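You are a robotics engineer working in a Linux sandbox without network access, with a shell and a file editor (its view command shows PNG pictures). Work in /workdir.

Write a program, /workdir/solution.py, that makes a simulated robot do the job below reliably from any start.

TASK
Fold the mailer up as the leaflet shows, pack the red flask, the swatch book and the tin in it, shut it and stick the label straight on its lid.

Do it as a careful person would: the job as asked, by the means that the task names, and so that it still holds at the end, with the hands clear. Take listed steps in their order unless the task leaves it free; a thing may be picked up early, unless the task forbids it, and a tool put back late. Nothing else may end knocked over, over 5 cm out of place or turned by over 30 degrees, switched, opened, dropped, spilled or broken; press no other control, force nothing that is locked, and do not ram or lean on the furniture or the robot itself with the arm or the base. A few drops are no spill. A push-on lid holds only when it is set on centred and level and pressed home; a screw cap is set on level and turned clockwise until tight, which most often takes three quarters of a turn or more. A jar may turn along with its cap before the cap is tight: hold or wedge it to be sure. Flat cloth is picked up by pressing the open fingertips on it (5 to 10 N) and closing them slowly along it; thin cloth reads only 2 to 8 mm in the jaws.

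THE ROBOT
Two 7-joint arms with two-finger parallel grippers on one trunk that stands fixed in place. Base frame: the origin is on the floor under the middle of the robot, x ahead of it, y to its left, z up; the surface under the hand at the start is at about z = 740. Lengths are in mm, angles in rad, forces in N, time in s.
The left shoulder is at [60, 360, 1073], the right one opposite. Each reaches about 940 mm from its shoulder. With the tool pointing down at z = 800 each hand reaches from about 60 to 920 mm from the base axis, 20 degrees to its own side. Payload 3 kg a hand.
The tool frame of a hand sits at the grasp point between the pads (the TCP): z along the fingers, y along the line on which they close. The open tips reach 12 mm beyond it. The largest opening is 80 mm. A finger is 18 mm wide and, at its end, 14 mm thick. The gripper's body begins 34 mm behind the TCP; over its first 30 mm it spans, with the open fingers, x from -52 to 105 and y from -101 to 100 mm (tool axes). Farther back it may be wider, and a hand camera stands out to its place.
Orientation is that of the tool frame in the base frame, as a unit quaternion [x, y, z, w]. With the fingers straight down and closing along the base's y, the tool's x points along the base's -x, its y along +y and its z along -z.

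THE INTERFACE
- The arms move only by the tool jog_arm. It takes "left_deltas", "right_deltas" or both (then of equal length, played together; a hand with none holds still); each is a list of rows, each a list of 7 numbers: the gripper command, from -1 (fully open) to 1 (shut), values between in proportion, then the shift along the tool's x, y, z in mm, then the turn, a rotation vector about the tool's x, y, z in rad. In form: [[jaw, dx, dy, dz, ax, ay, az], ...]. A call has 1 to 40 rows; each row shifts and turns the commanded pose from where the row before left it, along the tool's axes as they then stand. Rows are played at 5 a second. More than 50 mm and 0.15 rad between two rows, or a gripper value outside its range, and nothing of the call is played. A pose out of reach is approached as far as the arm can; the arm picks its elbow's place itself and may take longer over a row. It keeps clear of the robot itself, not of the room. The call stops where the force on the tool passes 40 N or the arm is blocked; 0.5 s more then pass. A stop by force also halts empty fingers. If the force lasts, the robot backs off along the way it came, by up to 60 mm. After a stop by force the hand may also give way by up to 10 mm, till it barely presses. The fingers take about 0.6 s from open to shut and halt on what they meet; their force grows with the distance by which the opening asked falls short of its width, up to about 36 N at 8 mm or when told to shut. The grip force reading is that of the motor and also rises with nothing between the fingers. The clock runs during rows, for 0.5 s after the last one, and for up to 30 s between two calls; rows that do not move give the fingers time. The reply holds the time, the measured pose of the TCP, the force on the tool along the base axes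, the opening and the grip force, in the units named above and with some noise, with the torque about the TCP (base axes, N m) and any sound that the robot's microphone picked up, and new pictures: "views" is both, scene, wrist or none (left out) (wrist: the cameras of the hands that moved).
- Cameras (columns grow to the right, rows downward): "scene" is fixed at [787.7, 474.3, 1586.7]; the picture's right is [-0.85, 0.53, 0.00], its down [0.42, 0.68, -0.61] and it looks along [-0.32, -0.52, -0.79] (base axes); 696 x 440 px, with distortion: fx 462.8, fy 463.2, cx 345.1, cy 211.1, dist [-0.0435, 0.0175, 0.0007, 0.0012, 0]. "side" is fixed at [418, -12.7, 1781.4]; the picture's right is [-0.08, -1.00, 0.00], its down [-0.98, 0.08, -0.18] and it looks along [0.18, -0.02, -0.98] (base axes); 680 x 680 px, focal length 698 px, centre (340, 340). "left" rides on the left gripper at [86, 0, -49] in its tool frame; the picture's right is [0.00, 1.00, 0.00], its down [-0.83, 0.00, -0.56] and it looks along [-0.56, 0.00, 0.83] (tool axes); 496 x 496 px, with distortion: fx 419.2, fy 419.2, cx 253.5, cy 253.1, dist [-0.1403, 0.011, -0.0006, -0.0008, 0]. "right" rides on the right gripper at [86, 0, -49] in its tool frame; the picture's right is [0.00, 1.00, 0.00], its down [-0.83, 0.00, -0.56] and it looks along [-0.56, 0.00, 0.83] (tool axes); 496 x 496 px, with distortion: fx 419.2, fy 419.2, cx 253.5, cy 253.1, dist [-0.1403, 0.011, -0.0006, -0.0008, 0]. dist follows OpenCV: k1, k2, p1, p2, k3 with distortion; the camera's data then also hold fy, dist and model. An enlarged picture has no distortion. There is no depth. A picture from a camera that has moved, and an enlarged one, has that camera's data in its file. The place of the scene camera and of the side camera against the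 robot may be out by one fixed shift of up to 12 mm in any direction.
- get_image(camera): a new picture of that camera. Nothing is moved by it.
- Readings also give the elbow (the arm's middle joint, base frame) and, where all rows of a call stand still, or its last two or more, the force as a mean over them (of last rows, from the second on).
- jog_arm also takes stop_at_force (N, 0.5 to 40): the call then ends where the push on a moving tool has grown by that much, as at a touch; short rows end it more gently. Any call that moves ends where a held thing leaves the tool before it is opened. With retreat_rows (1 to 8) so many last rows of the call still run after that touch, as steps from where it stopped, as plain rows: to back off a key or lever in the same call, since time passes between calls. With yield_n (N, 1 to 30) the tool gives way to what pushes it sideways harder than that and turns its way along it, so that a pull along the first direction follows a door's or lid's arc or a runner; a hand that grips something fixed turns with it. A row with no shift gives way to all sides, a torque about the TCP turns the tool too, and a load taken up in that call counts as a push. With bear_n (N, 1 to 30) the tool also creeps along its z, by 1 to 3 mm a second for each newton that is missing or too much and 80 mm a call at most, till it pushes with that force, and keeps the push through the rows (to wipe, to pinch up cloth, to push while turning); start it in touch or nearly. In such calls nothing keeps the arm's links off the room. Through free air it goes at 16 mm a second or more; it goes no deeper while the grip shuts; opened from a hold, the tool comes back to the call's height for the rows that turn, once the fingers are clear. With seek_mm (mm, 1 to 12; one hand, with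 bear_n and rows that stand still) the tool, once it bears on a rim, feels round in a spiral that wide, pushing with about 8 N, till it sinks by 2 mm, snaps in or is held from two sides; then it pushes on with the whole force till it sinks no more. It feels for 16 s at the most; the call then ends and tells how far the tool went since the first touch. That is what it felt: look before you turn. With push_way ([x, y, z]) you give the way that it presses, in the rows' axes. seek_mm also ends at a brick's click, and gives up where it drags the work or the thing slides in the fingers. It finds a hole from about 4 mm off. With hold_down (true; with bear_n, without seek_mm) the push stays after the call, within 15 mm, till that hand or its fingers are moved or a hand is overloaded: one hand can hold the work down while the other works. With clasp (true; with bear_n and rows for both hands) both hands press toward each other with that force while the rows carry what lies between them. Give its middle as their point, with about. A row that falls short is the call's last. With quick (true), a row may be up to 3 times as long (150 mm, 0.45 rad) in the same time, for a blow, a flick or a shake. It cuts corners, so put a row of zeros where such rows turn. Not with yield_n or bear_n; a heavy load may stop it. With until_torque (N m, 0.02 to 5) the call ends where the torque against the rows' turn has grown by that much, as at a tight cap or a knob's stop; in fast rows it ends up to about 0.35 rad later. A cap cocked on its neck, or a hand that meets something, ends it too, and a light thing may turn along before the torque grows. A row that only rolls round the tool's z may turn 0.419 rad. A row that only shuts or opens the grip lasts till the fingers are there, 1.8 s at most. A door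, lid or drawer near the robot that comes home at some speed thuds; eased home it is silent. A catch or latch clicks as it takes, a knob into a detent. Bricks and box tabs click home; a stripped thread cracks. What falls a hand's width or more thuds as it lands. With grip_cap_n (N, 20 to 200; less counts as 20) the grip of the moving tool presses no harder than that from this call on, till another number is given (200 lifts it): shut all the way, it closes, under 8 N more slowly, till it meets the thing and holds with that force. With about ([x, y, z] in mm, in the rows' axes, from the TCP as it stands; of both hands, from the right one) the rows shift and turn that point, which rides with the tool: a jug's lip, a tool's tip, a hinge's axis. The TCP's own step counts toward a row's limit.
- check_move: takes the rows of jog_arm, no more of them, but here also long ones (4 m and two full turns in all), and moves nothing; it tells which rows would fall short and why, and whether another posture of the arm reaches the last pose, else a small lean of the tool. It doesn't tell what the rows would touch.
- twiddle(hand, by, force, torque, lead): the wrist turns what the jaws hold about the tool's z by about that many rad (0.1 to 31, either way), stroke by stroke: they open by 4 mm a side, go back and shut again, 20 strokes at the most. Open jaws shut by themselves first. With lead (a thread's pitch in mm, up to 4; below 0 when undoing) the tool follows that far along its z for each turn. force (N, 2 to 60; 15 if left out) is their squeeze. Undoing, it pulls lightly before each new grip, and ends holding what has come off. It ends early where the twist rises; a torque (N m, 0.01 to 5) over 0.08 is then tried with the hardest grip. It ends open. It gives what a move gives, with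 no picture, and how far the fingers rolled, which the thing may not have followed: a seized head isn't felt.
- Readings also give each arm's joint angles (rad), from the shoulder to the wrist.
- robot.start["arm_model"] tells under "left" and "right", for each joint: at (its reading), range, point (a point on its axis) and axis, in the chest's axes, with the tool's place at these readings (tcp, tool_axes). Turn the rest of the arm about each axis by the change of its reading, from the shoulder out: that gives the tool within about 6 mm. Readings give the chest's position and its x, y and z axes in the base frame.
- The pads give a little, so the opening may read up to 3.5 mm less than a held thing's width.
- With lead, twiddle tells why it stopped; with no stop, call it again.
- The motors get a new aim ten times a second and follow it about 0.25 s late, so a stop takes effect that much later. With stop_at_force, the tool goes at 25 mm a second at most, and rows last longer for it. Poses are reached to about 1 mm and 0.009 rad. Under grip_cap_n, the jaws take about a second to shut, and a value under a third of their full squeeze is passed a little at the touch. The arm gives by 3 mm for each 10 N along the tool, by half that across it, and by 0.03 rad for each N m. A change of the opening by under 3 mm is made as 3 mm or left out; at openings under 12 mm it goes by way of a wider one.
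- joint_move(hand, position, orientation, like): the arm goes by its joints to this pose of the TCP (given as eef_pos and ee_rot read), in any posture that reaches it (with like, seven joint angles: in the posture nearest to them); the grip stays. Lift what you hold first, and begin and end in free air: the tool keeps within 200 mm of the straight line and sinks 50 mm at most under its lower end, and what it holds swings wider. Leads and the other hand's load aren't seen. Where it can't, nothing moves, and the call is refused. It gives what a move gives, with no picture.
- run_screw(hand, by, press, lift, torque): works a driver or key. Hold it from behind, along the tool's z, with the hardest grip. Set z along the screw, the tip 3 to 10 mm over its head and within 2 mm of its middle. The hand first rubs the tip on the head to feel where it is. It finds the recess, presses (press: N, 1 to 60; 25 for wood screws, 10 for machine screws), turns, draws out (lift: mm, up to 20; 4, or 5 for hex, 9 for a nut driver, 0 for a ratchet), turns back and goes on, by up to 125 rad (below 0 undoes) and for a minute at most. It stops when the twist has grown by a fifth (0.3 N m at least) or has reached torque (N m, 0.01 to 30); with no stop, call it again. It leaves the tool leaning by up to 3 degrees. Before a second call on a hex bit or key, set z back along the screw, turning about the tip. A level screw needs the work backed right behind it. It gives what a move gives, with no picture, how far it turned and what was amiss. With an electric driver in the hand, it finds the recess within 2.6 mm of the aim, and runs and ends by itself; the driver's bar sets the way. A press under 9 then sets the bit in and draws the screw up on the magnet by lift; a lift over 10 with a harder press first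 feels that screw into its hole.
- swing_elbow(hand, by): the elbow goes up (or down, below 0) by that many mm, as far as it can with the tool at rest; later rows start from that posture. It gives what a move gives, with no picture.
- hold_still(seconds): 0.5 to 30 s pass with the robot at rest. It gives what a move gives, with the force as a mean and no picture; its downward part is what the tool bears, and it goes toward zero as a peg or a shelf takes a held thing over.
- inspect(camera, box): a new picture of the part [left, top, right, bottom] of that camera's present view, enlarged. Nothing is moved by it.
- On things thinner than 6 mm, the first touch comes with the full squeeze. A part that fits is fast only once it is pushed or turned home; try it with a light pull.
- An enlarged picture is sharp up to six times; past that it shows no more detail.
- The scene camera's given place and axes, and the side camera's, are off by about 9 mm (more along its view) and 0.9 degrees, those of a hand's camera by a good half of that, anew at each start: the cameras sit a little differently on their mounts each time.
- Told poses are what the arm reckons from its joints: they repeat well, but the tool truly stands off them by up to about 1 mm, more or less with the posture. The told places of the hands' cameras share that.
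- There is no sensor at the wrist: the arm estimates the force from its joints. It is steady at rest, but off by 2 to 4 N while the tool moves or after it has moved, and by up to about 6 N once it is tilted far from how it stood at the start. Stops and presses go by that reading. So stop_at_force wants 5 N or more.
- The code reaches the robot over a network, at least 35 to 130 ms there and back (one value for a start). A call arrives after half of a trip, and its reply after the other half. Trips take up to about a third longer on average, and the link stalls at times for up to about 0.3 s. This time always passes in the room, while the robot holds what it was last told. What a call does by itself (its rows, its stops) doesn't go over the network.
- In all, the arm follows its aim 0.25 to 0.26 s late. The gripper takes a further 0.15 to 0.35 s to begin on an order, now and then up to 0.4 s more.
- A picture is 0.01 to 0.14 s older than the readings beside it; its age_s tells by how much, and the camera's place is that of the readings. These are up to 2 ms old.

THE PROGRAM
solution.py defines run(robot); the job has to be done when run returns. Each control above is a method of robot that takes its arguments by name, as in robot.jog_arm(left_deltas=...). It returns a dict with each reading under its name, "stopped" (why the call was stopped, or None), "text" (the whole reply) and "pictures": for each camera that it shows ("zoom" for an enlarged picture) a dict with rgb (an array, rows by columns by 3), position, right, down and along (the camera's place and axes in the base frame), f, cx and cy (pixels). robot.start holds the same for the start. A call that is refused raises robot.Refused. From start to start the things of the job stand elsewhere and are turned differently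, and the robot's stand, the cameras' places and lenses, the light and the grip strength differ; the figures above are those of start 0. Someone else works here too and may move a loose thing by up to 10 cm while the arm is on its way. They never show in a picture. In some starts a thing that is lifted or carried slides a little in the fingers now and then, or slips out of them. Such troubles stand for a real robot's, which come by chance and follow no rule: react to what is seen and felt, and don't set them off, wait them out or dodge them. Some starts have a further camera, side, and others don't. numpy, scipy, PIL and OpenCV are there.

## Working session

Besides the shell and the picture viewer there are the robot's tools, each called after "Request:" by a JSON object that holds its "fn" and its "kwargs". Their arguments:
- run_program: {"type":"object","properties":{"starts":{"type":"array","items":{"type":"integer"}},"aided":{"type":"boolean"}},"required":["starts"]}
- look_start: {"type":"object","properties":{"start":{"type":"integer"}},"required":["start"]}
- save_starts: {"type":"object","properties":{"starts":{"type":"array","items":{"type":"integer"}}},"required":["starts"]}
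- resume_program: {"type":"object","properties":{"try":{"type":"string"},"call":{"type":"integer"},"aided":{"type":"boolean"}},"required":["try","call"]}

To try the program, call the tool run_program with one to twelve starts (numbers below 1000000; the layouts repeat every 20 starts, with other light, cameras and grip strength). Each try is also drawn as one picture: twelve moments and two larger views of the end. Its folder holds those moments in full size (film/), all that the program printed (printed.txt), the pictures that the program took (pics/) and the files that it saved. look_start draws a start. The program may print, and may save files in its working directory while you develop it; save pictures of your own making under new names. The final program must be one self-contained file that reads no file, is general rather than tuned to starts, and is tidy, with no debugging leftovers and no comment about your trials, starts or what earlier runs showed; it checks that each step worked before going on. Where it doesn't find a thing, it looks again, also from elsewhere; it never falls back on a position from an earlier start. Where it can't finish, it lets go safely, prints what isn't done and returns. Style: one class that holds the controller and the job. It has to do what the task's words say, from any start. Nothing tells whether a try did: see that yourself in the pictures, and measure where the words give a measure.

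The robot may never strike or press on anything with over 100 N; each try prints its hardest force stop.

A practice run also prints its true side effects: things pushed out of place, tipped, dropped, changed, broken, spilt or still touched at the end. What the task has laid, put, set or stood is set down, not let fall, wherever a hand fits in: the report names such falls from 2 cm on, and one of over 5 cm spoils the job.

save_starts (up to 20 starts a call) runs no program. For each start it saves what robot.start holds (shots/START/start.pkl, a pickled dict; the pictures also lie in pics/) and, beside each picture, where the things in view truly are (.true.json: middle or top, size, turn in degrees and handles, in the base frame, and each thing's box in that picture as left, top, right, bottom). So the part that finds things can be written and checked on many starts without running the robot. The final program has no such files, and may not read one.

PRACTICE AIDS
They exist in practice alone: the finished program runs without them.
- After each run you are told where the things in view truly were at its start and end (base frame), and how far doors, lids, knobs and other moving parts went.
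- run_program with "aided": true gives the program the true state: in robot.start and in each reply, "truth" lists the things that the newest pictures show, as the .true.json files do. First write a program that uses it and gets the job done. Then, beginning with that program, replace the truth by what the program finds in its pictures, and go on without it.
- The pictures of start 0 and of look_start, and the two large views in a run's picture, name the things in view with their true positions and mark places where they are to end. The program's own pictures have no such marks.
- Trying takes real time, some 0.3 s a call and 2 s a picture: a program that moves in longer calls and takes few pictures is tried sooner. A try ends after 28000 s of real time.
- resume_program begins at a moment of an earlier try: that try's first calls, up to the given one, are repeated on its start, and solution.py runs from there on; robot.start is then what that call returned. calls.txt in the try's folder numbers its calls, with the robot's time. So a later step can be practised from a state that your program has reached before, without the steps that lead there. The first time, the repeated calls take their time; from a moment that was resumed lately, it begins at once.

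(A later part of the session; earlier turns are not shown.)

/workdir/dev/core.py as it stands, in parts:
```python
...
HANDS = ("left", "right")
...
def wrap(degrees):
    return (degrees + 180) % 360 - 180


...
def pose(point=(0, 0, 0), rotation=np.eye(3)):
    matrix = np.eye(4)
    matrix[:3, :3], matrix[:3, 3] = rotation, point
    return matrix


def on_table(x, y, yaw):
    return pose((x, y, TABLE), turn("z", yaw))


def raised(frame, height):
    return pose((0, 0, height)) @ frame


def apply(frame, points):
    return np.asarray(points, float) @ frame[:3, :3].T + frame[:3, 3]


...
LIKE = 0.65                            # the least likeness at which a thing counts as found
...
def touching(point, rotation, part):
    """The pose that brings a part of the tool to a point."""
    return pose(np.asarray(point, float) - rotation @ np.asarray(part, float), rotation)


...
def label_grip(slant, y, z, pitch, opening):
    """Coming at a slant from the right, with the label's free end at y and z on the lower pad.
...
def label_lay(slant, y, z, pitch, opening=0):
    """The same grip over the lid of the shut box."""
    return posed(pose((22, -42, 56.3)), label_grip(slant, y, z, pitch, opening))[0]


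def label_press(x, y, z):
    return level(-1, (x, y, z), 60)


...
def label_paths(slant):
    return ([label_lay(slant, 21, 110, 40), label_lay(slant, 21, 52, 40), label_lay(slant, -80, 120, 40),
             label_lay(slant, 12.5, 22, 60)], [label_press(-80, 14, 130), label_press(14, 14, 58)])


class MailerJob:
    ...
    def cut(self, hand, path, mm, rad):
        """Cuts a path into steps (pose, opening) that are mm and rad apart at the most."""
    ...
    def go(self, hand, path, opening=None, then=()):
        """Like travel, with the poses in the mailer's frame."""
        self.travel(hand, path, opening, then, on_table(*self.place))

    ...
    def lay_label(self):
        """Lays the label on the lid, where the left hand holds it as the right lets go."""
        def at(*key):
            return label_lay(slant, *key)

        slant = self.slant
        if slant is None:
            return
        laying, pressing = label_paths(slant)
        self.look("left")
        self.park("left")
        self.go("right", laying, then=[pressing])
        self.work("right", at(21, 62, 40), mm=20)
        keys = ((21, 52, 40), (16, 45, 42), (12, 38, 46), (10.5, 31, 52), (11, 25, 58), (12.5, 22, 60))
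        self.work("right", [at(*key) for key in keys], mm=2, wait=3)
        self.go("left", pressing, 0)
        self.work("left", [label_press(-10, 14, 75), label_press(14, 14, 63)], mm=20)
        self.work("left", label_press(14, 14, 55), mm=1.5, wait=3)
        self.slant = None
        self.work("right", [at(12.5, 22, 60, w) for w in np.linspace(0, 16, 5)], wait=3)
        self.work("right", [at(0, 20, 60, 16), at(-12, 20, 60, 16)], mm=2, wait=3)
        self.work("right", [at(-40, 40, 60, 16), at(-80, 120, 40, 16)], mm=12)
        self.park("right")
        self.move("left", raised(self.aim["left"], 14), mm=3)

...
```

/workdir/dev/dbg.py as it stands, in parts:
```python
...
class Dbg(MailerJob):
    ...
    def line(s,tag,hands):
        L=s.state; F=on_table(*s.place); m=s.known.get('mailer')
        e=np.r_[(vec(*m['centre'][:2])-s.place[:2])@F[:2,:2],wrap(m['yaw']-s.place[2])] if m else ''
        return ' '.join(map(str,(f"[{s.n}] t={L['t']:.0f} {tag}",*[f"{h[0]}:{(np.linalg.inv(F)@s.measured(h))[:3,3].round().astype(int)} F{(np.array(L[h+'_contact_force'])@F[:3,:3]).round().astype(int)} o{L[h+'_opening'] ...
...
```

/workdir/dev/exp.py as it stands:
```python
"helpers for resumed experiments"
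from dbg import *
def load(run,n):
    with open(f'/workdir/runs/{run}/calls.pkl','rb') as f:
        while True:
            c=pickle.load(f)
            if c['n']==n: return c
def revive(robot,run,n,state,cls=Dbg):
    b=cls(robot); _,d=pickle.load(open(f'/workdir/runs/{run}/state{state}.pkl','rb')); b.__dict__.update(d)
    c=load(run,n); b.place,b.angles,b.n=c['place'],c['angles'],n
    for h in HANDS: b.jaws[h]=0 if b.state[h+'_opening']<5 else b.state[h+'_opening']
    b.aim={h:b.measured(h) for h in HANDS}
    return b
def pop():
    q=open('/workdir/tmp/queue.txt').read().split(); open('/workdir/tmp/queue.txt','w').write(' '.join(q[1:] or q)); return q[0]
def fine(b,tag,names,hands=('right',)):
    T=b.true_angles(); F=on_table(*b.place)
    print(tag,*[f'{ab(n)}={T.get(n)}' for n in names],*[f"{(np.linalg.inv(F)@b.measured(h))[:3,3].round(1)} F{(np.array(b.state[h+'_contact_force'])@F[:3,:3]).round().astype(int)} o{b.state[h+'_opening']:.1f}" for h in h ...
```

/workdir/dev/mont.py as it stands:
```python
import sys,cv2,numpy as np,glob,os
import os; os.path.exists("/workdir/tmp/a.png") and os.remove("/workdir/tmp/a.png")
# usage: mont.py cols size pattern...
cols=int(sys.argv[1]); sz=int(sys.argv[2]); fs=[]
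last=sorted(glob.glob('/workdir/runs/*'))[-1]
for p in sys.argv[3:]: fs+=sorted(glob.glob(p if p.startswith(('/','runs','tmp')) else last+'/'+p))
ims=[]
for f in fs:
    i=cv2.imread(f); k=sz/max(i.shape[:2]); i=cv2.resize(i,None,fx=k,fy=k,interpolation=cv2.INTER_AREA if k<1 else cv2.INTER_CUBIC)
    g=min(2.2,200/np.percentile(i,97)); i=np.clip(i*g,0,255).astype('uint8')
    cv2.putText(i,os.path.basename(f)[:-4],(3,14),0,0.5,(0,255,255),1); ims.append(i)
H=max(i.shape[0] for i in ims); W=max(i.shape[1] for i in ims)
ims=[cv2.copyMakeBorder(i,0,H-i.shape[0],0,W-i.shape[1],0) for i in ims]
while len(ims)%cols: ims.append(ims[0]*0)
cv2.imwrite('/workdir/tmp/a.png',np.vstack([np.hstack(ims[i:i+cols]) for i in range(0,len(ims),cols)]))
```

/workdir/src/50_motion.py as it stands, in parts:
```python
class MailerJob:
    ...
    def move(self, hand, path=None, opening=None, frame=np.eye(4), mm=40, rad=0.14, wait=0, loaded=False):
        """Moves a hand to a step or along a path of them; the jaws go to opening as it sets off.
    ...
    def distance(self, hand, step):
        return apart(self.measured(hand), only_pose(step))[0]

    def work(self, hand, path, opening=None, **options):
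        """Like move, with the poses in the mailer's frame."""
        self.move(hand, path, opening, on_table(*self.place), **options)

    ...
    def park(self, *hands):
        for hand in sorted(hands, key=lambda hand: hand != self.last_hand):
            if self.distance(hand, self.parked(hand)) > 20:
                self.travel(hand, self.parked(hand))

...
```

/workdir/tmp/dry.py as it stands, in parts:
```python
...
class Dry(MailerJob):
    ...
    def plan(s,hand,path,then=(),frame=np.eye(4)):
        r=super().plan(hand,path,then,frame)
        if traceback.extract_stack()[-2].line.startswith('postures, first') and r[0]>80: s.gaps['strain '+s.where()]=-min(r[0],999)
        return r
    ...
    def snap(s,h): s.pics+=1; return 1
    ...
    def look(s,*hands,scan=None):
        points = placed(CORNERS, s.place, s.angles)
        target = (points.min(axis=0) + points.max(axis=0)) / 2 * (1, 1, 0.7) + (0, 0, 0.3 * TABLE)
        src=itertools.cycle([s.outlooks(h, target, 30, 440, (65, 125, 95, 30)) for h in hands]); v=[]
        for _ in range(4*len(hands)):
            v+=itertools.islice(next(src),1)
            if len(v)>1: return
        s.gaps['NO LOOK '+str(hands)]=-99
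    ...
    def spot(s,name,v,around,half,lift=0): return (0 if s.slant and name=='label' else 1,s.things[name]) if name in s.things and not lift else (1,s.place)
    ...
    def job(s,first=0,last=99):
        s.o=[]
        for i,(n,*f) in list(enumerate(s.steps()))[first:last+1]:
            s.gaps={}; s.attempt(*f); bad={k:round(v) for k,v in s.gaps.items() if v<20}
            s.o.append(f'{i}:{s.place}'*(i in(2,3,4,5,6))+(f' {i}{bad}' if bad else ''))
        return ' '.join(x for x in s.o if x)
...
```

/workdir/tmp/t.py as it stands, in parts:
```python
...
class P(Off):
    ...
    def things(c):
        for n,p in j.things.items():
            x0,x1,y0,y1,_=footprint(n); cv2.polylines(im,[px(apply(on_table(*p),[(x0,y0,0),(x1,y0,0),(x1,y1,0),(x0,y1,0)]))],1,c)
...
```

Request:
{"fn": "resume_program", "kwargs": {"try": "091_start0", "call": 471, "aided": true}}

```text
start 0: the program ran to its end; ended at 1007 s after 4 calls; force stops 0; side effects: proof box front is still touched; proof box lid is still touched; picture: runs/102_start0/film.png
truly, at the start (base frame, mm): mailer middle [556.0, -63.0, 742.0], turned -123.0 degrees; red flask middle [471.0, 275.0, 749.0], turned 169.0 degrees; mailer inside top [560.0, -66.0, 743.0], turned -123.0 degrees; swatch book middle [657.0, 255.0, 748.0], turned 120.0 degrees; tin middle [552.0, 272.0, 749.0], turned 171.0 degrees; label middle [671.0, -326.0, 815.0], turned -122.0 degrees; mailer right back ear middle [564.0, -205.0, 742.0], turned to -0.0 degrees (shut 90.0, open 0.0); mailer right wall top middle [474.0, -191.0, 742.0], turned to -0.0 degrees (shut 90.0, open 0.0); mailer right inner wall middle [458.0, -217.0, 742.0], turned to 0.0 degrees (shut 90.0, open 0.0); mailer right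 outer wall middle [491.0, -165.0, 742.0], turned to 0.0 degrees (shut 90.0, open 0.0); mailer right lid wing middle [642.0, -240.0, 742.0], turned to 0.0 degrees (shut 90.0, open 0.0); mailer left front ear middle [549.0, 78.0, 742.0], turned to -0.0 degrees (shut 90.0, open 0.0); label feeder middle [709.0, -350.0, 777.0], turned -122.0 degrees; mailer right front ear middle [425.0, -115.0, 742.0], turned to -0.0 degrees (shut 90.0, open 0.0); mailer back wall middle [627.0, -109.0, 742.0], turned to -0.1 degrees (shut 90.0, open 0.0); mailer lid middle [696.0, -153.0, 742.0], turned to 0.0 degrees (shut 90.0, open 0.0)
truly, at the end (base frame, mm): mailer middle [526.0, -59.0, 741.0], turned -86.0 degrees; red flask middle [524.0, -8.0, 752.0], turned 88.0 degrees; mailer inside top [530.0, -59.0, 743.0], turned -86.0 degrees; swatch book middle [530.0, -109.0, 751.0], turned 95.0 degrees; tin middle [515.0, -62.0, 752.0], turned -155.0 degrees; label middle [527.0, -80.0, 796.0], turned -86.0 degrees; mailer lid middle [527.0, -59.0, 794.0], turned to 91.5 degrees (shut 90.0, open 0.0); mailer front wall middle [470.0, -63.0, 769.0], turned to 89.3 degrees (shut 90.0, open 0.0); mailer tuck flap middle [473.0, -63.0, 768.0], turned to 88.0 degrees (shut 90.0, open 0.0); mailer back wall middle [582.0, -55.0, 769.0], turned to 90.9 degrees (shut 90.0, open 0.0); mailer right lid wing middle [532.0, -139.0, 774.0], turned to 94.6 degrees (shut 90.0, open 0.0); mailer right wall top middle [533.0, -149.0, 797.0], turned to 78.2 degrees (shut 90.0, open 0.0); mailer right front ear middle [501.0, -151.0, 768.0], turned to 89.5 degrees (shut 90.0, open 0.0); mailer right inner wall middle [532.0, -145.0, 771.0], turned to 100.9 degrees (shut 90.0, open 0.0); mailer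 right back ear middle [564.0, -147.0, 767.0], turned to 89.5 degrees (shut 90.0, open 0.0); mailer left lid wing middle [521.0, 21.0, 774.0], turned to 96.3 degrees (shut 90.0, open 0.0)
truly, parts that move: mailer right back ear turns from 90 (shut) to 0 (open) degrees: -0 at the start, -22.8 to 138.1 on the way, 89.5 at the end; mailer right wall top turns from 90 (shut) to 0 (open) degrees: -0 at the start, -0 to 80.3 on the way, 78.2 at the end; mailer right inner wall turns from 90 (shut) to 0 (open) degrees: 0 at the start, 0 to 122.4 on the way, 100.9 at the end; mailer right outer wall turns from 90 (shut) to 0 (open) degrees: 0 at the start, 0 to 90.5 on the way, 89.6 at the end; mailer right lid wing turns from 90 (shut) to 0 (open) degrees: 0 at the start, 0 to 159 on the way, 94.6 at the end; mailer left front ear turns from 90 (shut) to 0 (open) degrees: -0 at the start, -4.2 to 134.7 on the way, 89.5 at the end; mailer right front ear turns from 90 (shut) to 0 (open) degrees: -0 at the start, -4.2 to 135.1 on the way, 89.5 at the end; mailer back wall turns from 90 (shut) to 0 (open) degrees: -0.1 at the start, -0.1 to 144.5 on the way, 90.9 at the end
472 jog_arm robot 2.2 wall 3.6
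473 jog_arm robot 3.8 wall 86.8
```

```bash
cd /workdir; ls runs/102_start0/pics runs/102_start0/film | tr '\n' ' '; python dev/mont.py 2 800 $(ls runs/102_start0/pics/*.png | tail -2); cat tmp/d1.txt tmp/d2.txt | cut -c1-330
```

```text
runs/102_start0/film: 00_0s.png 01_44s.png 02_82s.png 03_113s.png 04_166s.png 05_247s.png 06_353s.png 07_495s.png 08_684s.png 09_800s.png 10_936s.png 11_1007s.png  runs/102_start0/pics: 528_left.json 528_left.png 529_scene.json 529_scene.png 3 aside red flask 2:[416.  -4. -59.] 2{'rise REACH left': -99} 3:[488. -28. -83.] aside tin 4:[608.  80. -97.] 5:[572.  32. -97.] 6:[488. -64. -90.] | T 1080 pics 72 calls 412 cpu 18
4 aside swatch book 2:[440. -76. -37.] aside tin 3:[512. -28. -83.] 4:[548.  20. -90.] 4{'rise REACH right': -99} 5:[584.  20. -97.] 6:[524. -52. -90.] | T 1079 pics 72 calls 410 cpu 21
Traceback (most recent call last):
  File "/workdir/dev/core.py", line 1891, in attempt
    step(*arguments)
    ~~~~^^^^^^^^^^^^
  File "/workdir/dev/core.py", line 1827, in peel_label
    slant, path = self.choose(options, "the label is out of reach")
                  ~~~~~~~~~~~^^^^^^^^^^^^^^^^^^^^^^^^^^^^^^^^^^^^^^
  File "/workdir/dev/core.py", line 727, in choose
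    raise RuntimeError(failure)
RuntimeError: the label is out of reach
Traceback (most recent call last):
  File "/workdir/tmp/dry.py", line 66, in <module>
    t=time.time(); j=Dry(st); print(st,j.job(),'| T',round(j.t),'pics',j.pics,'calls',j.calls,'cpu',round(time.time()-t),flush=True)
                                       ~~~~~^^
  File "/workdir/tmp/dry.py", line 61, in job
    s.gaps={}; s.attempt(*f); bad={k:round(v) for k,v in s.gaps.items() if v<20}
               ~~~~~~~~~^^^^
  File "/workdir/dev/core.py", line 1891, in attempt
    step(*arguments)
    ~~~~^^^^^^^^^^^^
  File "/workdir/dev/core.py", line 1827, in peel_label
    slant, path = self.choose(options, "the label is out of reach")
                  ~~~~~~~~~~~^^^^^^^^^^^^^^^^^^^^^^^^^^^^^^^^^^^^^^
  File "/workdir/dev/core.py", line 727, in choose
    raise RuntimeError(failure)
RuntimeError: the label is out of reach
16 aside red flask 2:[452.  20. -15.] 3:[524.  56. -90.] 4:[ 536.  164. -104.] 5:[512.  80. -97.] 6:[476. 116. -83.]  13{'strain peel_label': -104}  14{'rise REACH right': -99} | T 1063 pics 71 calls 397 cpu 16
17 aside red flask 2:[380. -16. -15.] 2{'rise REACH left': -99} 3:[536.   8. -90.] aside tin 4:[464. 200. -90.] 4{'strain raise_side': -86} 5:[560.  -4. -90.] 6:[416.  32. -76.] 6{'rise REACH left': -99}  7{'strain hold_tuck': -92, 'strain bend_wing': -94}  8{'strain hold_tuck': -176, 'strain bend_wing': -171}  9{'strain pick_up
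18 2:[ 488.   -4. -143.] aside red flask 3:[536.   8. -97.] 3{'rise REACH left': -99} aside swatch book 4:[ 620.   92. -104.] 5:[584.  44. -97.] 6:[560.  44. -90.]  12{'rise': 13}  14{'strain lay_label': -155} | T 1079 pics 72 calls 411 cpu 19
1 2:[428. -52. -15.] 3:[488. -40. -83.] aside tin 4:[ 548.  176. -104.] 5:[548.  56. -97.] 6:[464. -52. -83.] | T 1060 pics 71 calls 397 cpu 28
2 aside red flask aside tin 2:[416. -52. -26.] 3:[500. -28. -83.] 4:[512.  -4. -83.] 5:[548. -52. -90.] 6:[464. -52. -90.]  7{'strain hold_tuck': -93, 'strain bend_wing': -95}  14{'strain lay_label': -128} | T 1082 pics 72 calls 410 cpu 27
5 2:[404. -64. -26.] 3:[464. -28. -83.] aside red flask 4:[ 536.   92. -104.] aside red flask 5:[536.  68. -90.] 6:[ 380.  128. -111.] aside tin  11{'strain pick_up': -190} | T 1108 pics 73 calls 424 cpu 33
7 aside red flask 2:[440. -16. -15.] 3:[536. -16. -90.] 3{'rise REACH left': -99} aside swatch book 4:[500. 104. -83.] 4{'rise REACH right': -99} 5:[536.  32. -90.] 6:[476. -28. -83.] | T 1090 pics 72 calls 412 cpu 22
10 aside tin aside red flask aside swatch book 2:[ 572. -124.  -26.] 3:[560. -76. -83.] 4:[608.  68. -83.] 5:[584.  32. -83.] 6:[548.  68. -90.]  12{'rise': 13} | T 1111 pics 73 calls 424 cpu 26
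19 2:[488. -40. -26.] 3:[512. -28. -83.] 4:[572.  92. -90.] 5:[572.  80. -90.] 6:[560.  32. -90.]  12{'rise': 13} | T 1036 pics 70 calls 385 cpu 17
```

View /workdir/tmp/a.png

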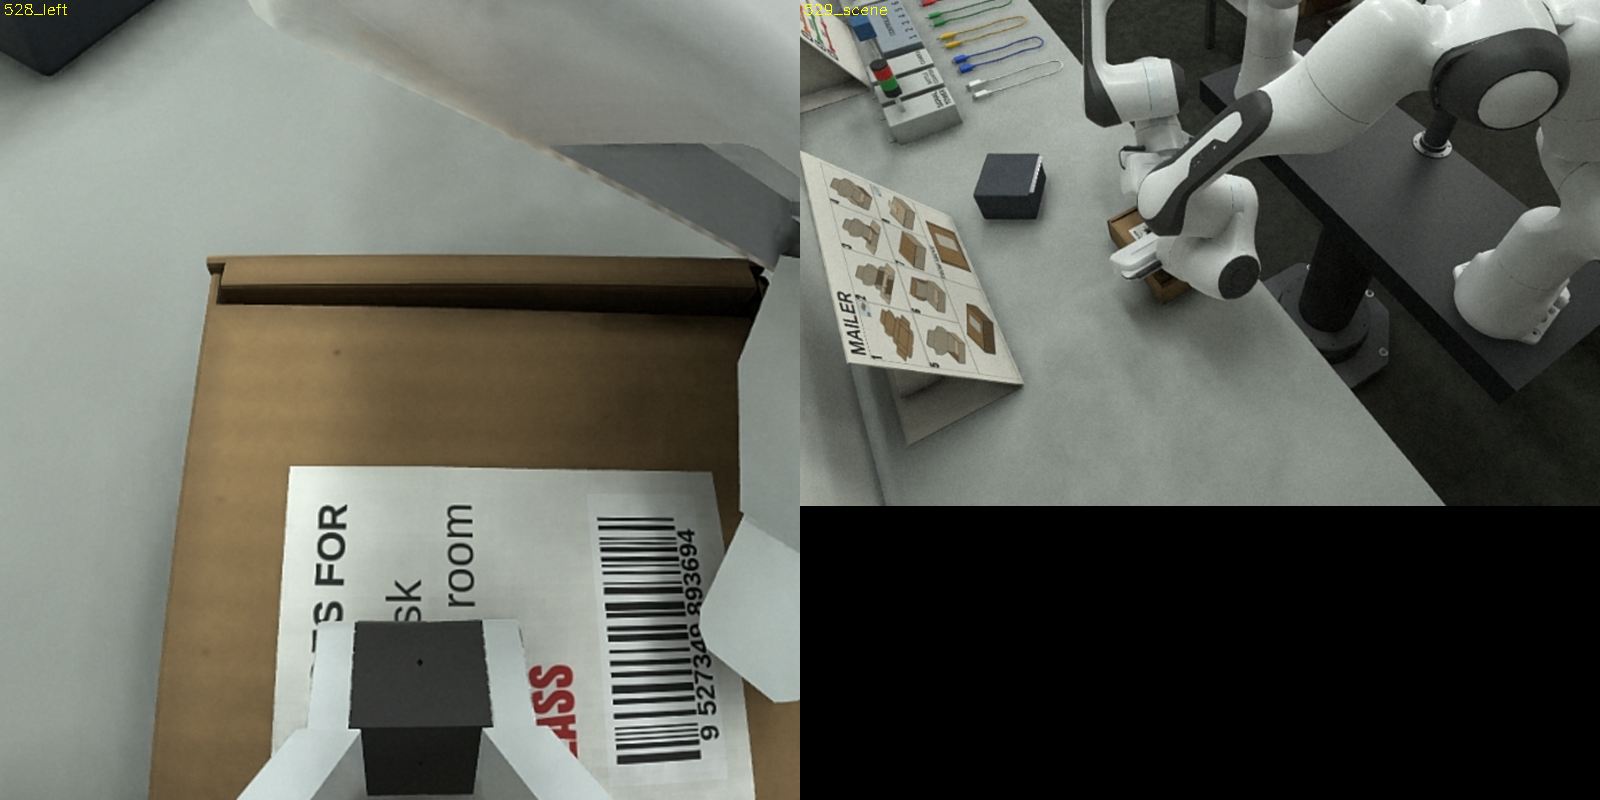

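```bash
cd /workdir; cat > solution.py <<'E'
import sys; sys.path.insert(0,'/workdir/dev')
from exp import *
class Slow(Exception): pass
class B(Dbg):
    def call(s,c,**k):
        t0=s.state['t']; a=time.time(); r=super().call(c,**k); d=time.time()-a
        print(s.n,c,'robot %.1f wall %.1f'%(r['t']-t0,d),s.line('',HANDS).split('|')[0][10:],flush=True)
        if c!='get_image' and d>8*(r['t']-t0): raise Slow
        return r
def run(robot):
    b=revive(robot,'091_start0',471,13,B)
    b.aim['left']=on_table(*b.place)@label_press(14,14,55)
    at=lambda *k: label_lay(50,*k)
    def shot(): b.call('get_image',camera='left'); print([ (t['centre'],t['tilt']) for t in b.truth if t['name']=='label'])
    try:
        b.work('right',[at(12.5,22,60,w) for w in np.linspace(0,16,5)],wait=3); shot()
        for y,z in ((6,19),(0,17),(-3,16),(-6,15),(-9,15),(-12,15)):
            b.work('right',at(y,z,60,16),mm=.6,wait=1); shot()
        b.work('right',[at(-40,40,60,16)],mm=12); shot()
    except Slow: print('SLOW')
E
```

```text
(no output)
```

Request:
{"fn": "resume_program", "kwargs": {"try": "091_start0", "call": 471, "aided": true}}

```text
start 0: the program crashed; ended at 1003 s after 2 calls; force stops 0; side effects: proof label is still touched; proof box lid is still touched; picture: runs/103_start0/film.png
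truly, at the start (base frame, mm): mailer middle [556.0, -63.0, 742.0], turned -123.0 degrees; red flask middle [471.0, 275.0, 749.0], turned 169.0 degrees; mailer inside top [560.0, -66.0, 743.0], turned -123.0 degrees; swatch book middle [657.0, 255.0, 748.0], turned 120.0 degrees; tin middle [552.0, 272.0, 749.0], turned 171.0 degrees; label middle [671.0, -326.0, 815.0], turned -122.0 degrees; mailer right back ear middle [564.0, -205.0, 742.0], turned to -0.0 degrees (shut 90.0, open 0.0); mailer right wall top middle [474.0, -191.0, 742.0], turned to -0.0 degrees (shut 90.0, open 0.0); mailer right inner wall middle [458.0, -217.0, 742.0], turned to 0.0 degrees (shut 90.0, open 0.0); mailer right outer wall middle [491.0, -165.0, 742.0], turned to 0.0 degrees (shut 90.0, open 0.0); mailer right lid wing middle [642.0, -240.0, 742.0], turned to 0.0 degrees (shut 90.0, open 0.0); mailer left front ear middle [549.0, 78.0, 742.0], turned to -0.0 degrees (shut 90.0, open 0.0); label feeder middle [709.0, -350.0, 777.0], turned -122.0 degrees; mailer right front ear middle [425.0, -115.0, 742.0], turned to -0.0 degrees (shut 90.0, open 0.0); mailer back wall middle [627.0, -109.0, 742.0], turned to -0.1 degrees (shut 90.0, open 0.0); mailer lid middle [696.0, -153.0, 742.0], turned to 0.0 degrees (shut 90.0, open 0.0)
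truly, at the end (base frame, mm): label middle [527.0, -80.0, 811.0], turned -86.0 degrees; mailer lid middle [527.0, -59.0, 794.0], turned to 91.5 degrees (shut 90.0, open 0.0); mailer back wall middle [582.0, -55.0, 769.0], turned to 90.9 degrees (shut 90.0, open 0.0); mailer tuck flap middle [473.0, -63.0, 768.0], turned to 88.0 degrees (shut 90.0, open 0.0); mailer front wall middle [469.0, -63.0, 769.0], turned to 89.3 degrees (shut 90.0, open 0.0); mailer right wall top middle [532.0, -149.0, 797.0], turned to 78.2 degrees (shut 90.0, open 0.0); mailer right lid wing middle [532.0, -139.0, 774.0], turned to 94.6 degrees (shut 90.0, open 0.0); mailer right inner wall middle [532.0, -145.0, 771.0], turned to 100.9 degrees (shut 90.0, open 0.0); mailer right outer wall middle [532.0, -152.0, 769.0], turned to 89.6 degrees (shut 90.0, open 0.0); mailer left wall top middle [520.0, 31.0, 797.0], turned to 80.3 degrees (shut 90.0, open 0.0); mailer left outer wall middle [520.0, 34.0, 769.0], turned to 89.6 degrees (shut 90.0, open 0.0); label feeder middle [709.0, -350.0, 777.0], turned -122.0 degrees; mailer leaflet middle [944.0, -161.0, 873.0], turned -90.0 degrees
truly, parts that move: mailer right back ear turns from 90 (shut) to 0 (open) degrees: -0 at the start, -0 to -0 on the way, -0 at the end; mailer right wall top turns from 90 (shut) to 0 (open) degrees: -0 at the start, -0 to 78.2 on the way, 78.2 at the end; mailer right inner wall turns from 90 (shut) to 0 (open) degrees: 0 at the start, 0 to 100.9 on the way, 100.9 at the end; mailer right outer wall turns from 90 (shut) to 0 (open) degrees: 0 at the start, 0 to 89.6 on the way, 89.6 at the end; mailer right lid wing turns from 90 (shut) to 0 (open) degrees: 0 at the start, 0 to 94.6 on the way, 94.6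 at the end; mailer left front ear turns from 90 (shut) to 0 (open) degrees: -0 at the start, -0 to -0 on the way, -0 at the end; mailer right front ear turns from 90 (shut) to 0 (open) degrees: -0 at the start, -0 to -0 on the way, -0 at the end; mailer back wall turns from 90 (shut) to 0 (open) degrees: -0.1 at the start, -0.1 to 90.9 on the way, 90.9 at the end
472 jog_arm robot 2.2 wall 3.1 03  l:[ 8 15 75] F[-4 -5 16] o0 r:[ 22 -23  82] F[-2 -3 -2] o16 
Traceback (most recent call last):
  File "solution.py", line 16, in run
    b.work('right',[at(12.5,22,60,w) for w in np.linspace(0,16,5)],wait=3); shot()
                                                                            ~~~~^^
  File "solution.py", line 14, in shot
    def shot(): b.call('get_image',camera='left'); print([ (t['centre'],t['tilt']) for t in b.truth if t['name']=='label'])
                ~~~~~~^^^^^^^^^^^^^^^^^^^^^^^^^^^
  File "solution.py", line 7, in call
    print(s.n,c,'robot %.1f wall %.1f'%(r['t']-t0,d),s.line('',HANDS).split('|')[0][10:],flush=True)
                                        ~^^^^^
KeyError: 't'
```

```bash
cd /workdir; python dev/mont.py 4 450 $(ls runs/103_start0/pics/*.png | tail -8)
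```

```text
(no output)
```

View /workdir/tmp/a.png

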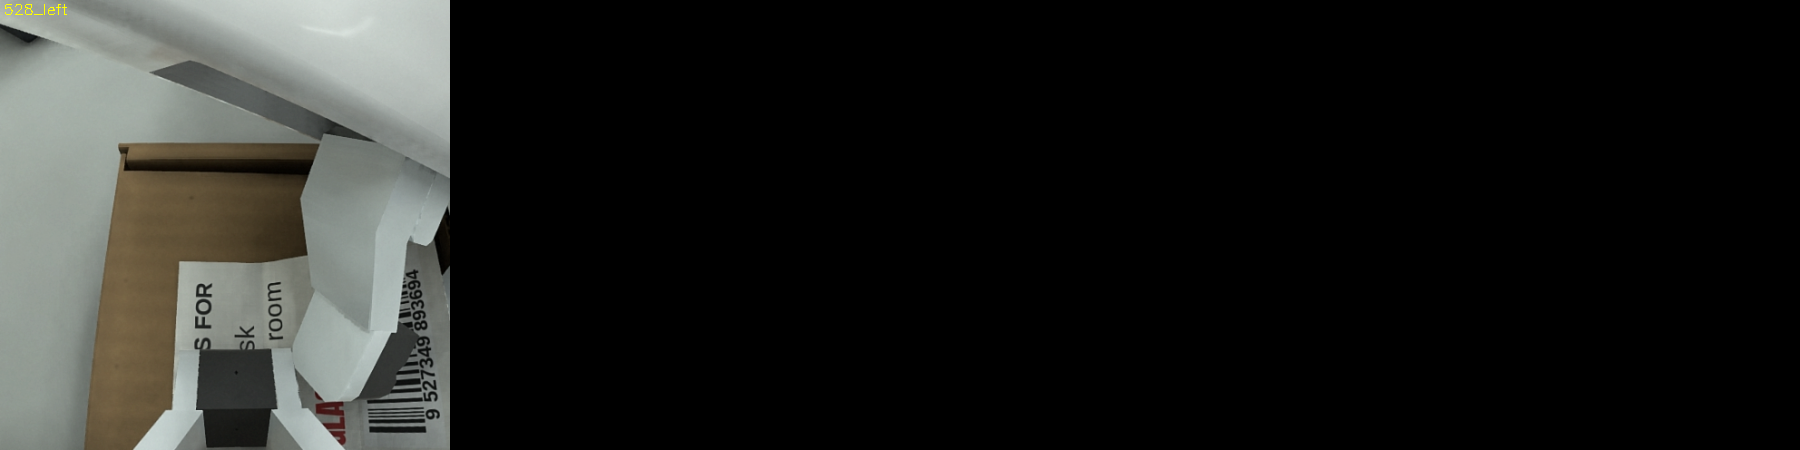

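```bash
cd /workdir; sed -i "s/r\['t'\]-t0/s.state['t']-t0/g" solution.py; cp solution.py tmp/x_slow.py
```

```text
(no output)
```

Request:
{"fn": "resume_program", "kwargs": {"try": "091_start0", "call": 471, "aided": true}}

```text
start 0: the program ran to its end; ended at 1015 s after 11 calls; force stops 0; side effects: proof box front is still touched; proof box lid is still touched; picture: runs/104_start0/film.png
truly, at the start (base frame, mm): mailer middle [556.0, -63.0, 742.0], turned -123.0 degrees; red flask middle [471.0, 275.0, 749.0], turned 169.0 degrees; mailer inside top [560.0, -66.0, 743.0], turned -123.0 degrees; swatch book middle [657.0, 255.0, 748.0], turned 120.0 degrees; tin middle [552.0, 272.0, 749.0], turned 171.0 degrees; label middle [671.0, -326.0, 815.0], turned -122.0 degrees; mailer right back ear middle [564.0, -205.0, 742.0], turned to -0.0 degrees (shut 90.0, open 0.0); mailer right wall top middle [474.0, -191.0, 742.0], turned to -0.0 degrees (shut 90.0, open 0.0); mailer right inner wall middle [458.0, -217.0, 742.0], turned to 0.0 degrees (shut 90.0, open 0.0); mailer right outer wall middle [491.0, -165.0, 742.0], turned to 0.0 degrees (shut 90.0, open 0.0); mailer right lid wing middle [642.0, -240.0, 742.0], turned to 0.0 degrees (shut 90.0, open 0.0); mailer left front ear middle [549.0, 78.0, 742.0], turned to -0.0 degrees (shut 90.0, open 0.0); label feeder middle [709.0, -350.0, 777.0], turned -122.0 degrees; mailer right front ear middle [425.0, -115.0, 742.0], turned to -0.0 degrees (shut 90.0, open 0.0); mailer back wall middle [627.0, -109.0, 742.0], turned to -0.1 degrees (shut 90.0, open 0.0); mailer lid middle [696.0, -153.0, 742.0], turned to 0.0 degrees (shut 90.0, open 0.0)
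truly, at the end (base frame, mm): label middle [527.0, -79.0, 796.0], turned -86.0 degrees; mailer lid middle [527.0, -59.0, 794.0], turned to 91.3 degrees (shut 90.0, open 0.0); mailer front wall middle [470.0, -63.0, 769.0], turned to 88.9 degrees (shut 90.0, open 0.0); mailer tuck flap middle [473.0, -63.0, 768.0], turned to 88.2 degrees (shut 90.0, open 0.0); mailer back wall middle [582.0, -55.0, 769.0], turned to 91.1 degrees (shut 90.0, open 0.0); mailer right wall top middle [533.0, -149.0, 797.0], turned to 78.1 degrees (shut 90.0, open 0.0); mailer right lid wing middle [532.0, -139.0, 774.0], turned to 94.6 degrees (shut 90.0, open 0.0); mailer right inner wall middle [532.0, -145.0, 771.0], turned to 100.9 degrees (shut 90.0, open 0.0); mailer right outer wall middle [533.0, -152.0, 769.0], turned to 89.6 degrees (shut 90.0, open 0.0); mailer left wall top middle [520.0, 31.0, 797.0], turned to 80.3 degrees (shut 90.0, open 0.0); mailer left outer wall middle [520.0, 34.0, 769.0], turned to 89.6 degrees (shut 90.0, open 0.0); label feeder middle [709.0, -350.0, 777.0], turned -122.0 degrees; mailer leaflet middle [944.0, -161.0, 873.0], turned -90.0 degrees
truly, parts that move: mailer right back ear turns from 90 (shut) to 0 (open) degrees: -0 at the start, -0 to -0 on the way, -0 at the end; mailer right wall top turns from 90 (shut) to 0 (open) degrees: -0 at the start, -0 to 78.2 on the way, 78.1 at the end; mailer right inner wall turns from 90 (shut) to 0 (open) degrees: 0 at the start, 0 to 100.9 on the way, 100.9 at the end; mailer right outer wall turns from 90 (shut) to 0 (open) degrees: 0 at the start, 0 to 89.6 on the way, 89.6 at the end; mailer right lid wing turns from 90 (shut) to 0 (open) degrees: 0 at the start, 0 to 94.6 on the way, 94.6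 at the end; mailer left front ear turns from 90 (shut) to 0 (open) degrees: -0 at the start, -0 to -0 on the way, -0 at the end; mailer right front ear turns from 90 (shut) to 0 (open) degrees: -0 at the start, -0 to -0 on the way, -0 at the end; mailer back wall turns from 90 (shut) to 0 (open) degrees: -0.1 at the start, -0.1 to 91.1 on the way, 91.1 at the end
472 jog_arm robot 2.2 wall 5.6 03  l:[ 8 15 75] F[-4 -5 15] o0 r:[ 22 -22  82] F[-3 -4 -1] o16 
473 get_image robot 0.0 wall 0.6 03  l:[ 8 15 75] F[-4 -5 15] o0 r:[ 22 -22  82] F[-3 -4 -1] o16 
[([531.0, -79.0, 810.0], 18)]
474 jog_arm robot 3.2 wall 4.9 06  l:[ 8 15 75] F[-4 -5 15] o0 r:[ 22 -28  79] F[-3 -4  0] o16 
475 get_image robot 0.0 wall 0.6 06  l:[ 8 15 75] F[-4 -5 15] o0 r:[ 22 -28  79] F[-3 -4  0] o16 
[([529.0, -79.0, 807.0], 16)]
476 jog_arm robot 3.1 wall 4.8 09  l:[ 8 15 76] F[-3 -4 14] o0 r:[ 22 -34  77] F[-4 -1  2] o15 
477 get_image robot 0.0 wall 0.6 09  l:[ 8 15 76] F[-3 -4 14] o0 r:[ 22 -34  77] F[-4 -1  2] o15 
[([528.0, -79.0, 803.0], 9)]
478 jog_arm robot 2.0 wall 9.7 11  l:[ 8 15 76] F[-3 -4 14] o0 r:[ 22 -37  77] F[-2 -1  3] o15 
479 get_image robot 0.0 wall 0.7 11  l:[ 8 15 76] F[-3 -4 14] o0 r:[ 22 -37  77] F[-2 -1  3] o15 
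[([527.0, -79.0, 801.0], 5)]
480 jog_arm robot 2.0 wall 9.8 13  l:[ 8 15 76] F[-3 -4 14] o0 r:[ 22 -40  76] F[-3  1  5] o15 
481 get_image robot 0.0 wall 0.7 13  l:[ 8 15 76] F[-3 -4 14] o0 r:[ 22 -40  76] F[-3  1  5] o15 
[([527.0, -79.0, 799.0], 2)]
482 jog_arm robot 1.8 wall 74.9 15  l:[ 8 15 76] F[-3 -4 14] o0 r:[ 22 -43  76] F[-3  0  3] o15 
SLOW
```

```bash
cd /workdir; python dev/mont.py 4 450 $(ls runs/104_start0/pics/*.png | tail -8)
```

```text
(no output)
```

View /workdir/tmp/a.png

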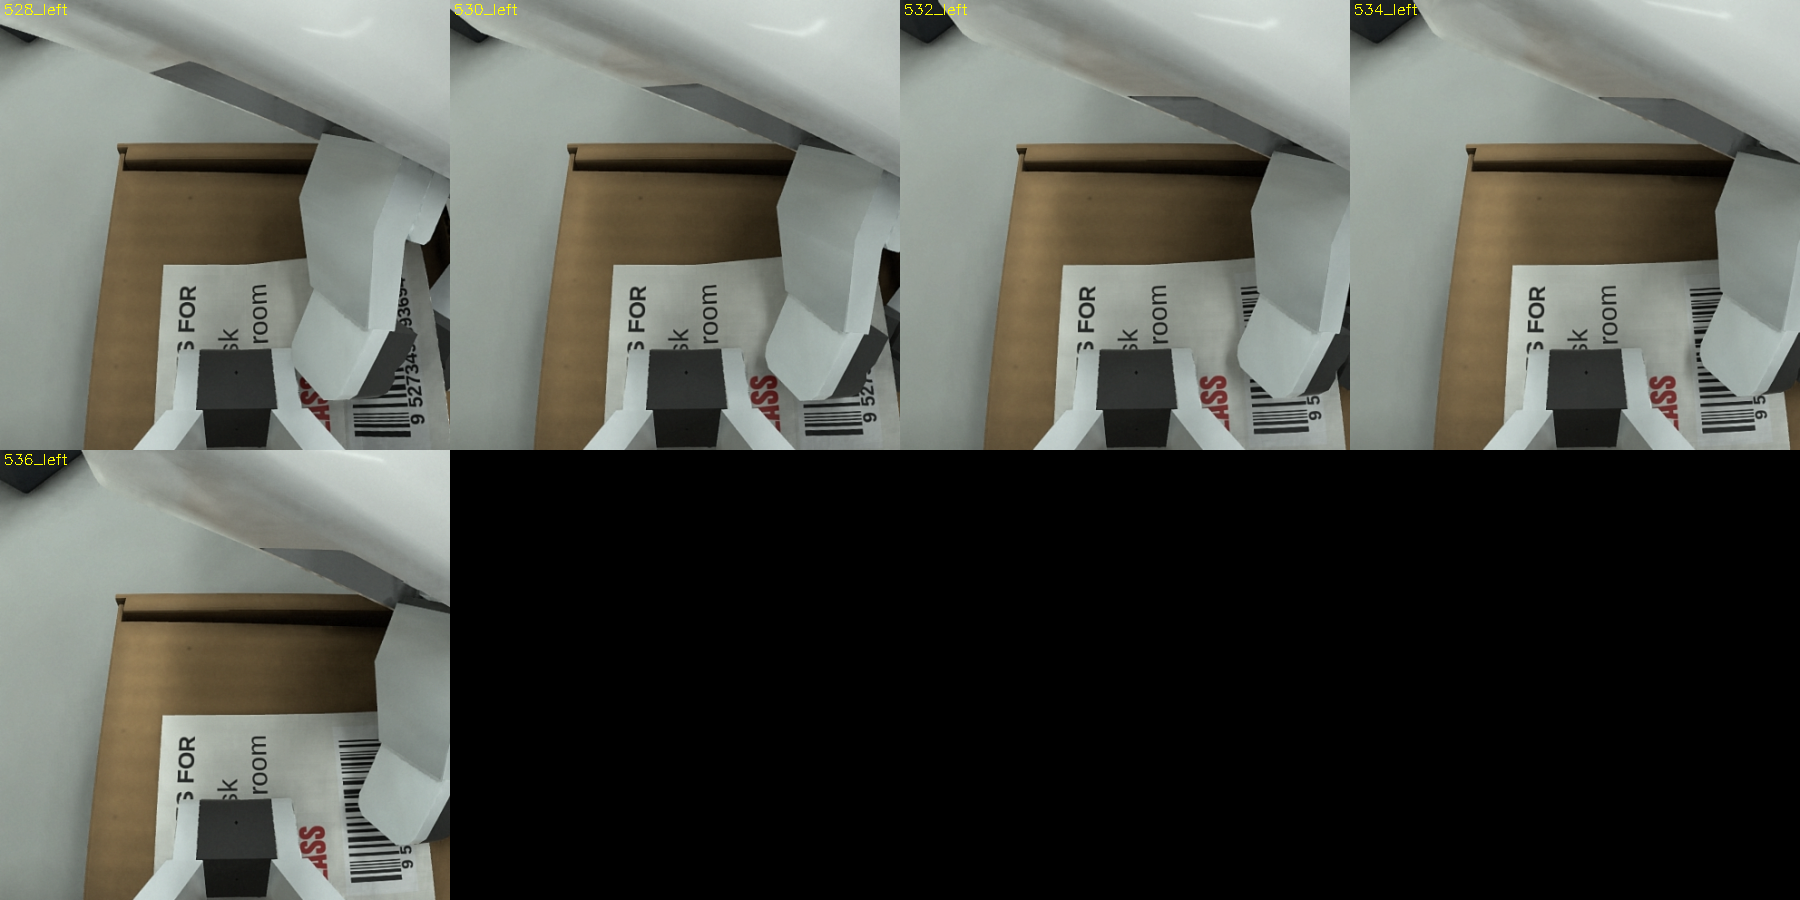

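```bash
cd /workdir; python - <<'E'
import sys; sys.path.insert(0,'/workdir/dev')
from exp import *
import json,glob
for run,n in (('091_start0',488),('091_start2',548),('091_start7',598),('101_start18',691)):
    c=load(run,n); k=c['known']; m,l=k['mailer'],k['label']
    F=np.linalg.inv(on_table(*m['centre'][:2],m['yaw']))
    print(run,m['centre'],m['yaw'],l,apply(F,l['centre']))
for s in (0,2,7,18,12,5):
    for f in glob.glob(f'shots/{s}/**/*scene.true.json',recursive=True):
        d=json.load(open(f)); d=d if isinstance(d,list) else d.get('things',d)
        print(s,[(t['name'],t.get('size')) for t in d if t['name'] in('label','label feeder','mailer')])
E
python dev/mont.py 3 600 runs/091_start0/film/11* runs/091_start2/film/11* runs/091_start7/film/11*
```

```text
091_start0 [529.0, -58.0, 741.0] -87.0 {'name': 'label', 'centre': [529.0, -79.0, 796.0], 'size': [56.0, 76.0, 0.0], 'yaw': -87.0, 'tilt': 4, 'foot_top_z': [794.0, 798.0]} [21.  -1.1 56. ]
091_start2 [475.0, -58.0, 741.0] -92.0 {'name': 'label', 'centre': [468.0, -81.0, 797.0], 'size': [56.0, 76.0, 0.0], 'yaw': -92.0, 'tilt': 0, 'foot_top_z': [795.0, 798.0]} [23.2 -6.2 57. ]
091_start7 [501.0, -48.0, 741.0] -93.0 {'name': 'label', 'centre': [496.0, -71.0, 796.0], 'size': [56.0, 76.0, 0.0], 'yaw': -94.0, 'tilt': 2, 'foot_top_z': [794.0, 798.0]} [23.2 -3.8 56. ]
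101_start18 [583.0, 36.0, 741.0] -93.0 {'name': 'label', 'centre': [579.0, 15.0, 796.0], 'size': [56.0, 76.0, 0.0], 'yaw': -93.0, 'tilt': 2, 'foot_top_z': [794.0, 798.0]} [21.2 -2.9 56. ]
0 [('mailer', [186.0, 113.0, 3.0]), ('label', [56.0, 76.0, 0.0]), ('label feeder', [120.0, 118.0, 75.0])]
2 [('mailer', [186.0, 113.0, 3.0]), ('label', [56.0, 76.0, 0.0]), ('label feeder', [120.0, 118.0, 75.0])]
7 [('mailer', [186.0, 113.0, 3.0]), ('label', [56.0, 76.0, 0.0]), ('label feeder', [120.0, 118.0, 75.0])]
18 [('mailer', [186.0, 113.0, 3.0]), ('label', [56.0, 76.0, 0.0]), ('label feeder', [120.0, 118.0, 75.0])]
12 [('mailer', [186.0, 113.0, 3.0]), ('label', [56.0, 76.0, 0.0])]
5 [('mailer', [186.0, 113.0, 3.0]), ('label', [56.0, 76.0, 0.0]), ('label feeder', [120.0, 118.0, 75.0])]
```

```bash
cd /workdir; cat > tmp/e2.py <<'E'
import sys; sys.path.insert(0,'/workdir/dev'); from ed import *
cut('85','        self.work("left", [label_press(-10, 14, 75)',None,'''        self.work("left", [label_press(-10, 20, 75), label_press(14, 20, 63)], mm=20)
        self.work("left", label_press(14, 20, 55), mm=1.5, wait=3)
        self.slant = None
        self.work("right", [at(12.5, 22, 60, w) for w in np.linspace(0, 16, 5)], wait=3)
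        for y in (-2, -12):
            self.work("right", at(y, 20, 60, 16), mm=2, wait=1)
        self.work("right", [at(-40, 40, 60, 16), at(-90, 130, 60, 16)], mm=35)

    def press_label(self):
        """Presses the rest of the label down, and looks whether it lies straight on the lid."""
        if self.distance("left", on_table(*self.place) @ label_press(14, 20, 55)) > 20:
            self.look(*HANDS)
            self.park("right")
            self.go("left", label_paths(50)[1], 0)
        for y in (-3, -26):
            self.move("left", [raised(self.aim["left"], 12), on_table(*self.place) @ label_press(22, y, 66)], mm=13)
            self.work("left", label_press(22, y, 55), mm=1.9, wait=1)
        self.work("left", [label_press(22, -26, 70), label_press(-60, 0, 190)])
        likeness, place = self.spot("label", self.snap("left"), self.place, (45, 45), -18)
        if likeness < LIKE - 0.2 or abs(wrap(2 * (place[2] - self.place[2]))) > 20:
            raise RuntimeError("the label isn't straight on the lid")
''')
sub('45','[label_press(-80, 14, 130), label_press(14, 14, 58)])','[label_press(-80, 20, 130), label_press(14, 20, 58)])')
E
python tmp/e2.py; cat > solution.py <<'E'
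import sys; sys.path.insert(0,'/workdir/dev')
from exp import *
class B(Dbg):
    def call(s,c,**k):
        t0=s.state['t']; a=time.time(); r=super().call(c,**k); d=time.time()-a
        print(s.n,c,'robot %.1f wall %.1f'%(s.state['t']-t0,d),s.line('',HANDS).split('|')[0][10:],flush=True)
        return r
def run(robot):
    b=revive(robot,'091_start0',471,13,B)
    b.aim['left']=on_table(*b.place)@label_press(14,14,55)
    at=lambda *k: label_lay(50,*k)
    b.work("right", [at(12.5, 22, 60, w) for w in np.linspace(0, 16, 5)], wait=3)
    for y in (-2, -12): b.work("right", at(y, 20, 60, 16), mm=2, wait=1)
    b.work("right", [at(-40, 40, 60, 16), at(-90, 130, 60, 16)], mm=35)
    b.press_label()
E
cat > tmp/x6.py <<'E'
import sys; sys.path.insert(0,'/workdir/tmp')
from dry import *
j=Dry(int(sys.argv[1])); print(j.things,j.edge); print(j.job(0,12))
place=j.things['label']; frame=on_table(*place) @ pose((0, -38, 75))
j.park('left','right')
for slant in (20,35,50,65,80):
    at=lambda y,z,o=30: label_grip(slant,y,z,40,o)
    watching = touching((0, 38, 0), at(0, 0)[0][:3, :3], (-55, -65, 145))
    path = [(watching, 30), at(-30, 90), at(-25, -3), at(4, 13)]
    lay,press=label_paths(slant)
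    r=[j.plan('right',path,(),frame)[0], j.plan('right',path[1:],(),frame)[0],j.plan('right',lay,[press],on_table(*j.place))[0]]
    lab=j.things.pop('label'); r+=[j.plan('right',path,(),frame)[0], j.plan('right',lay,[press],on_table(*j.place))[0]]; j.things['label']=lab
    print(slant,np.array(r))
E
(python tmp/x6.py 6 > tmp/d1.txt 2>&1; python tmp/dry.py 8 9 11 12 13 15 0 >> tmp/d1.txt 2>&1 &) 
```

```text
(no output)
```

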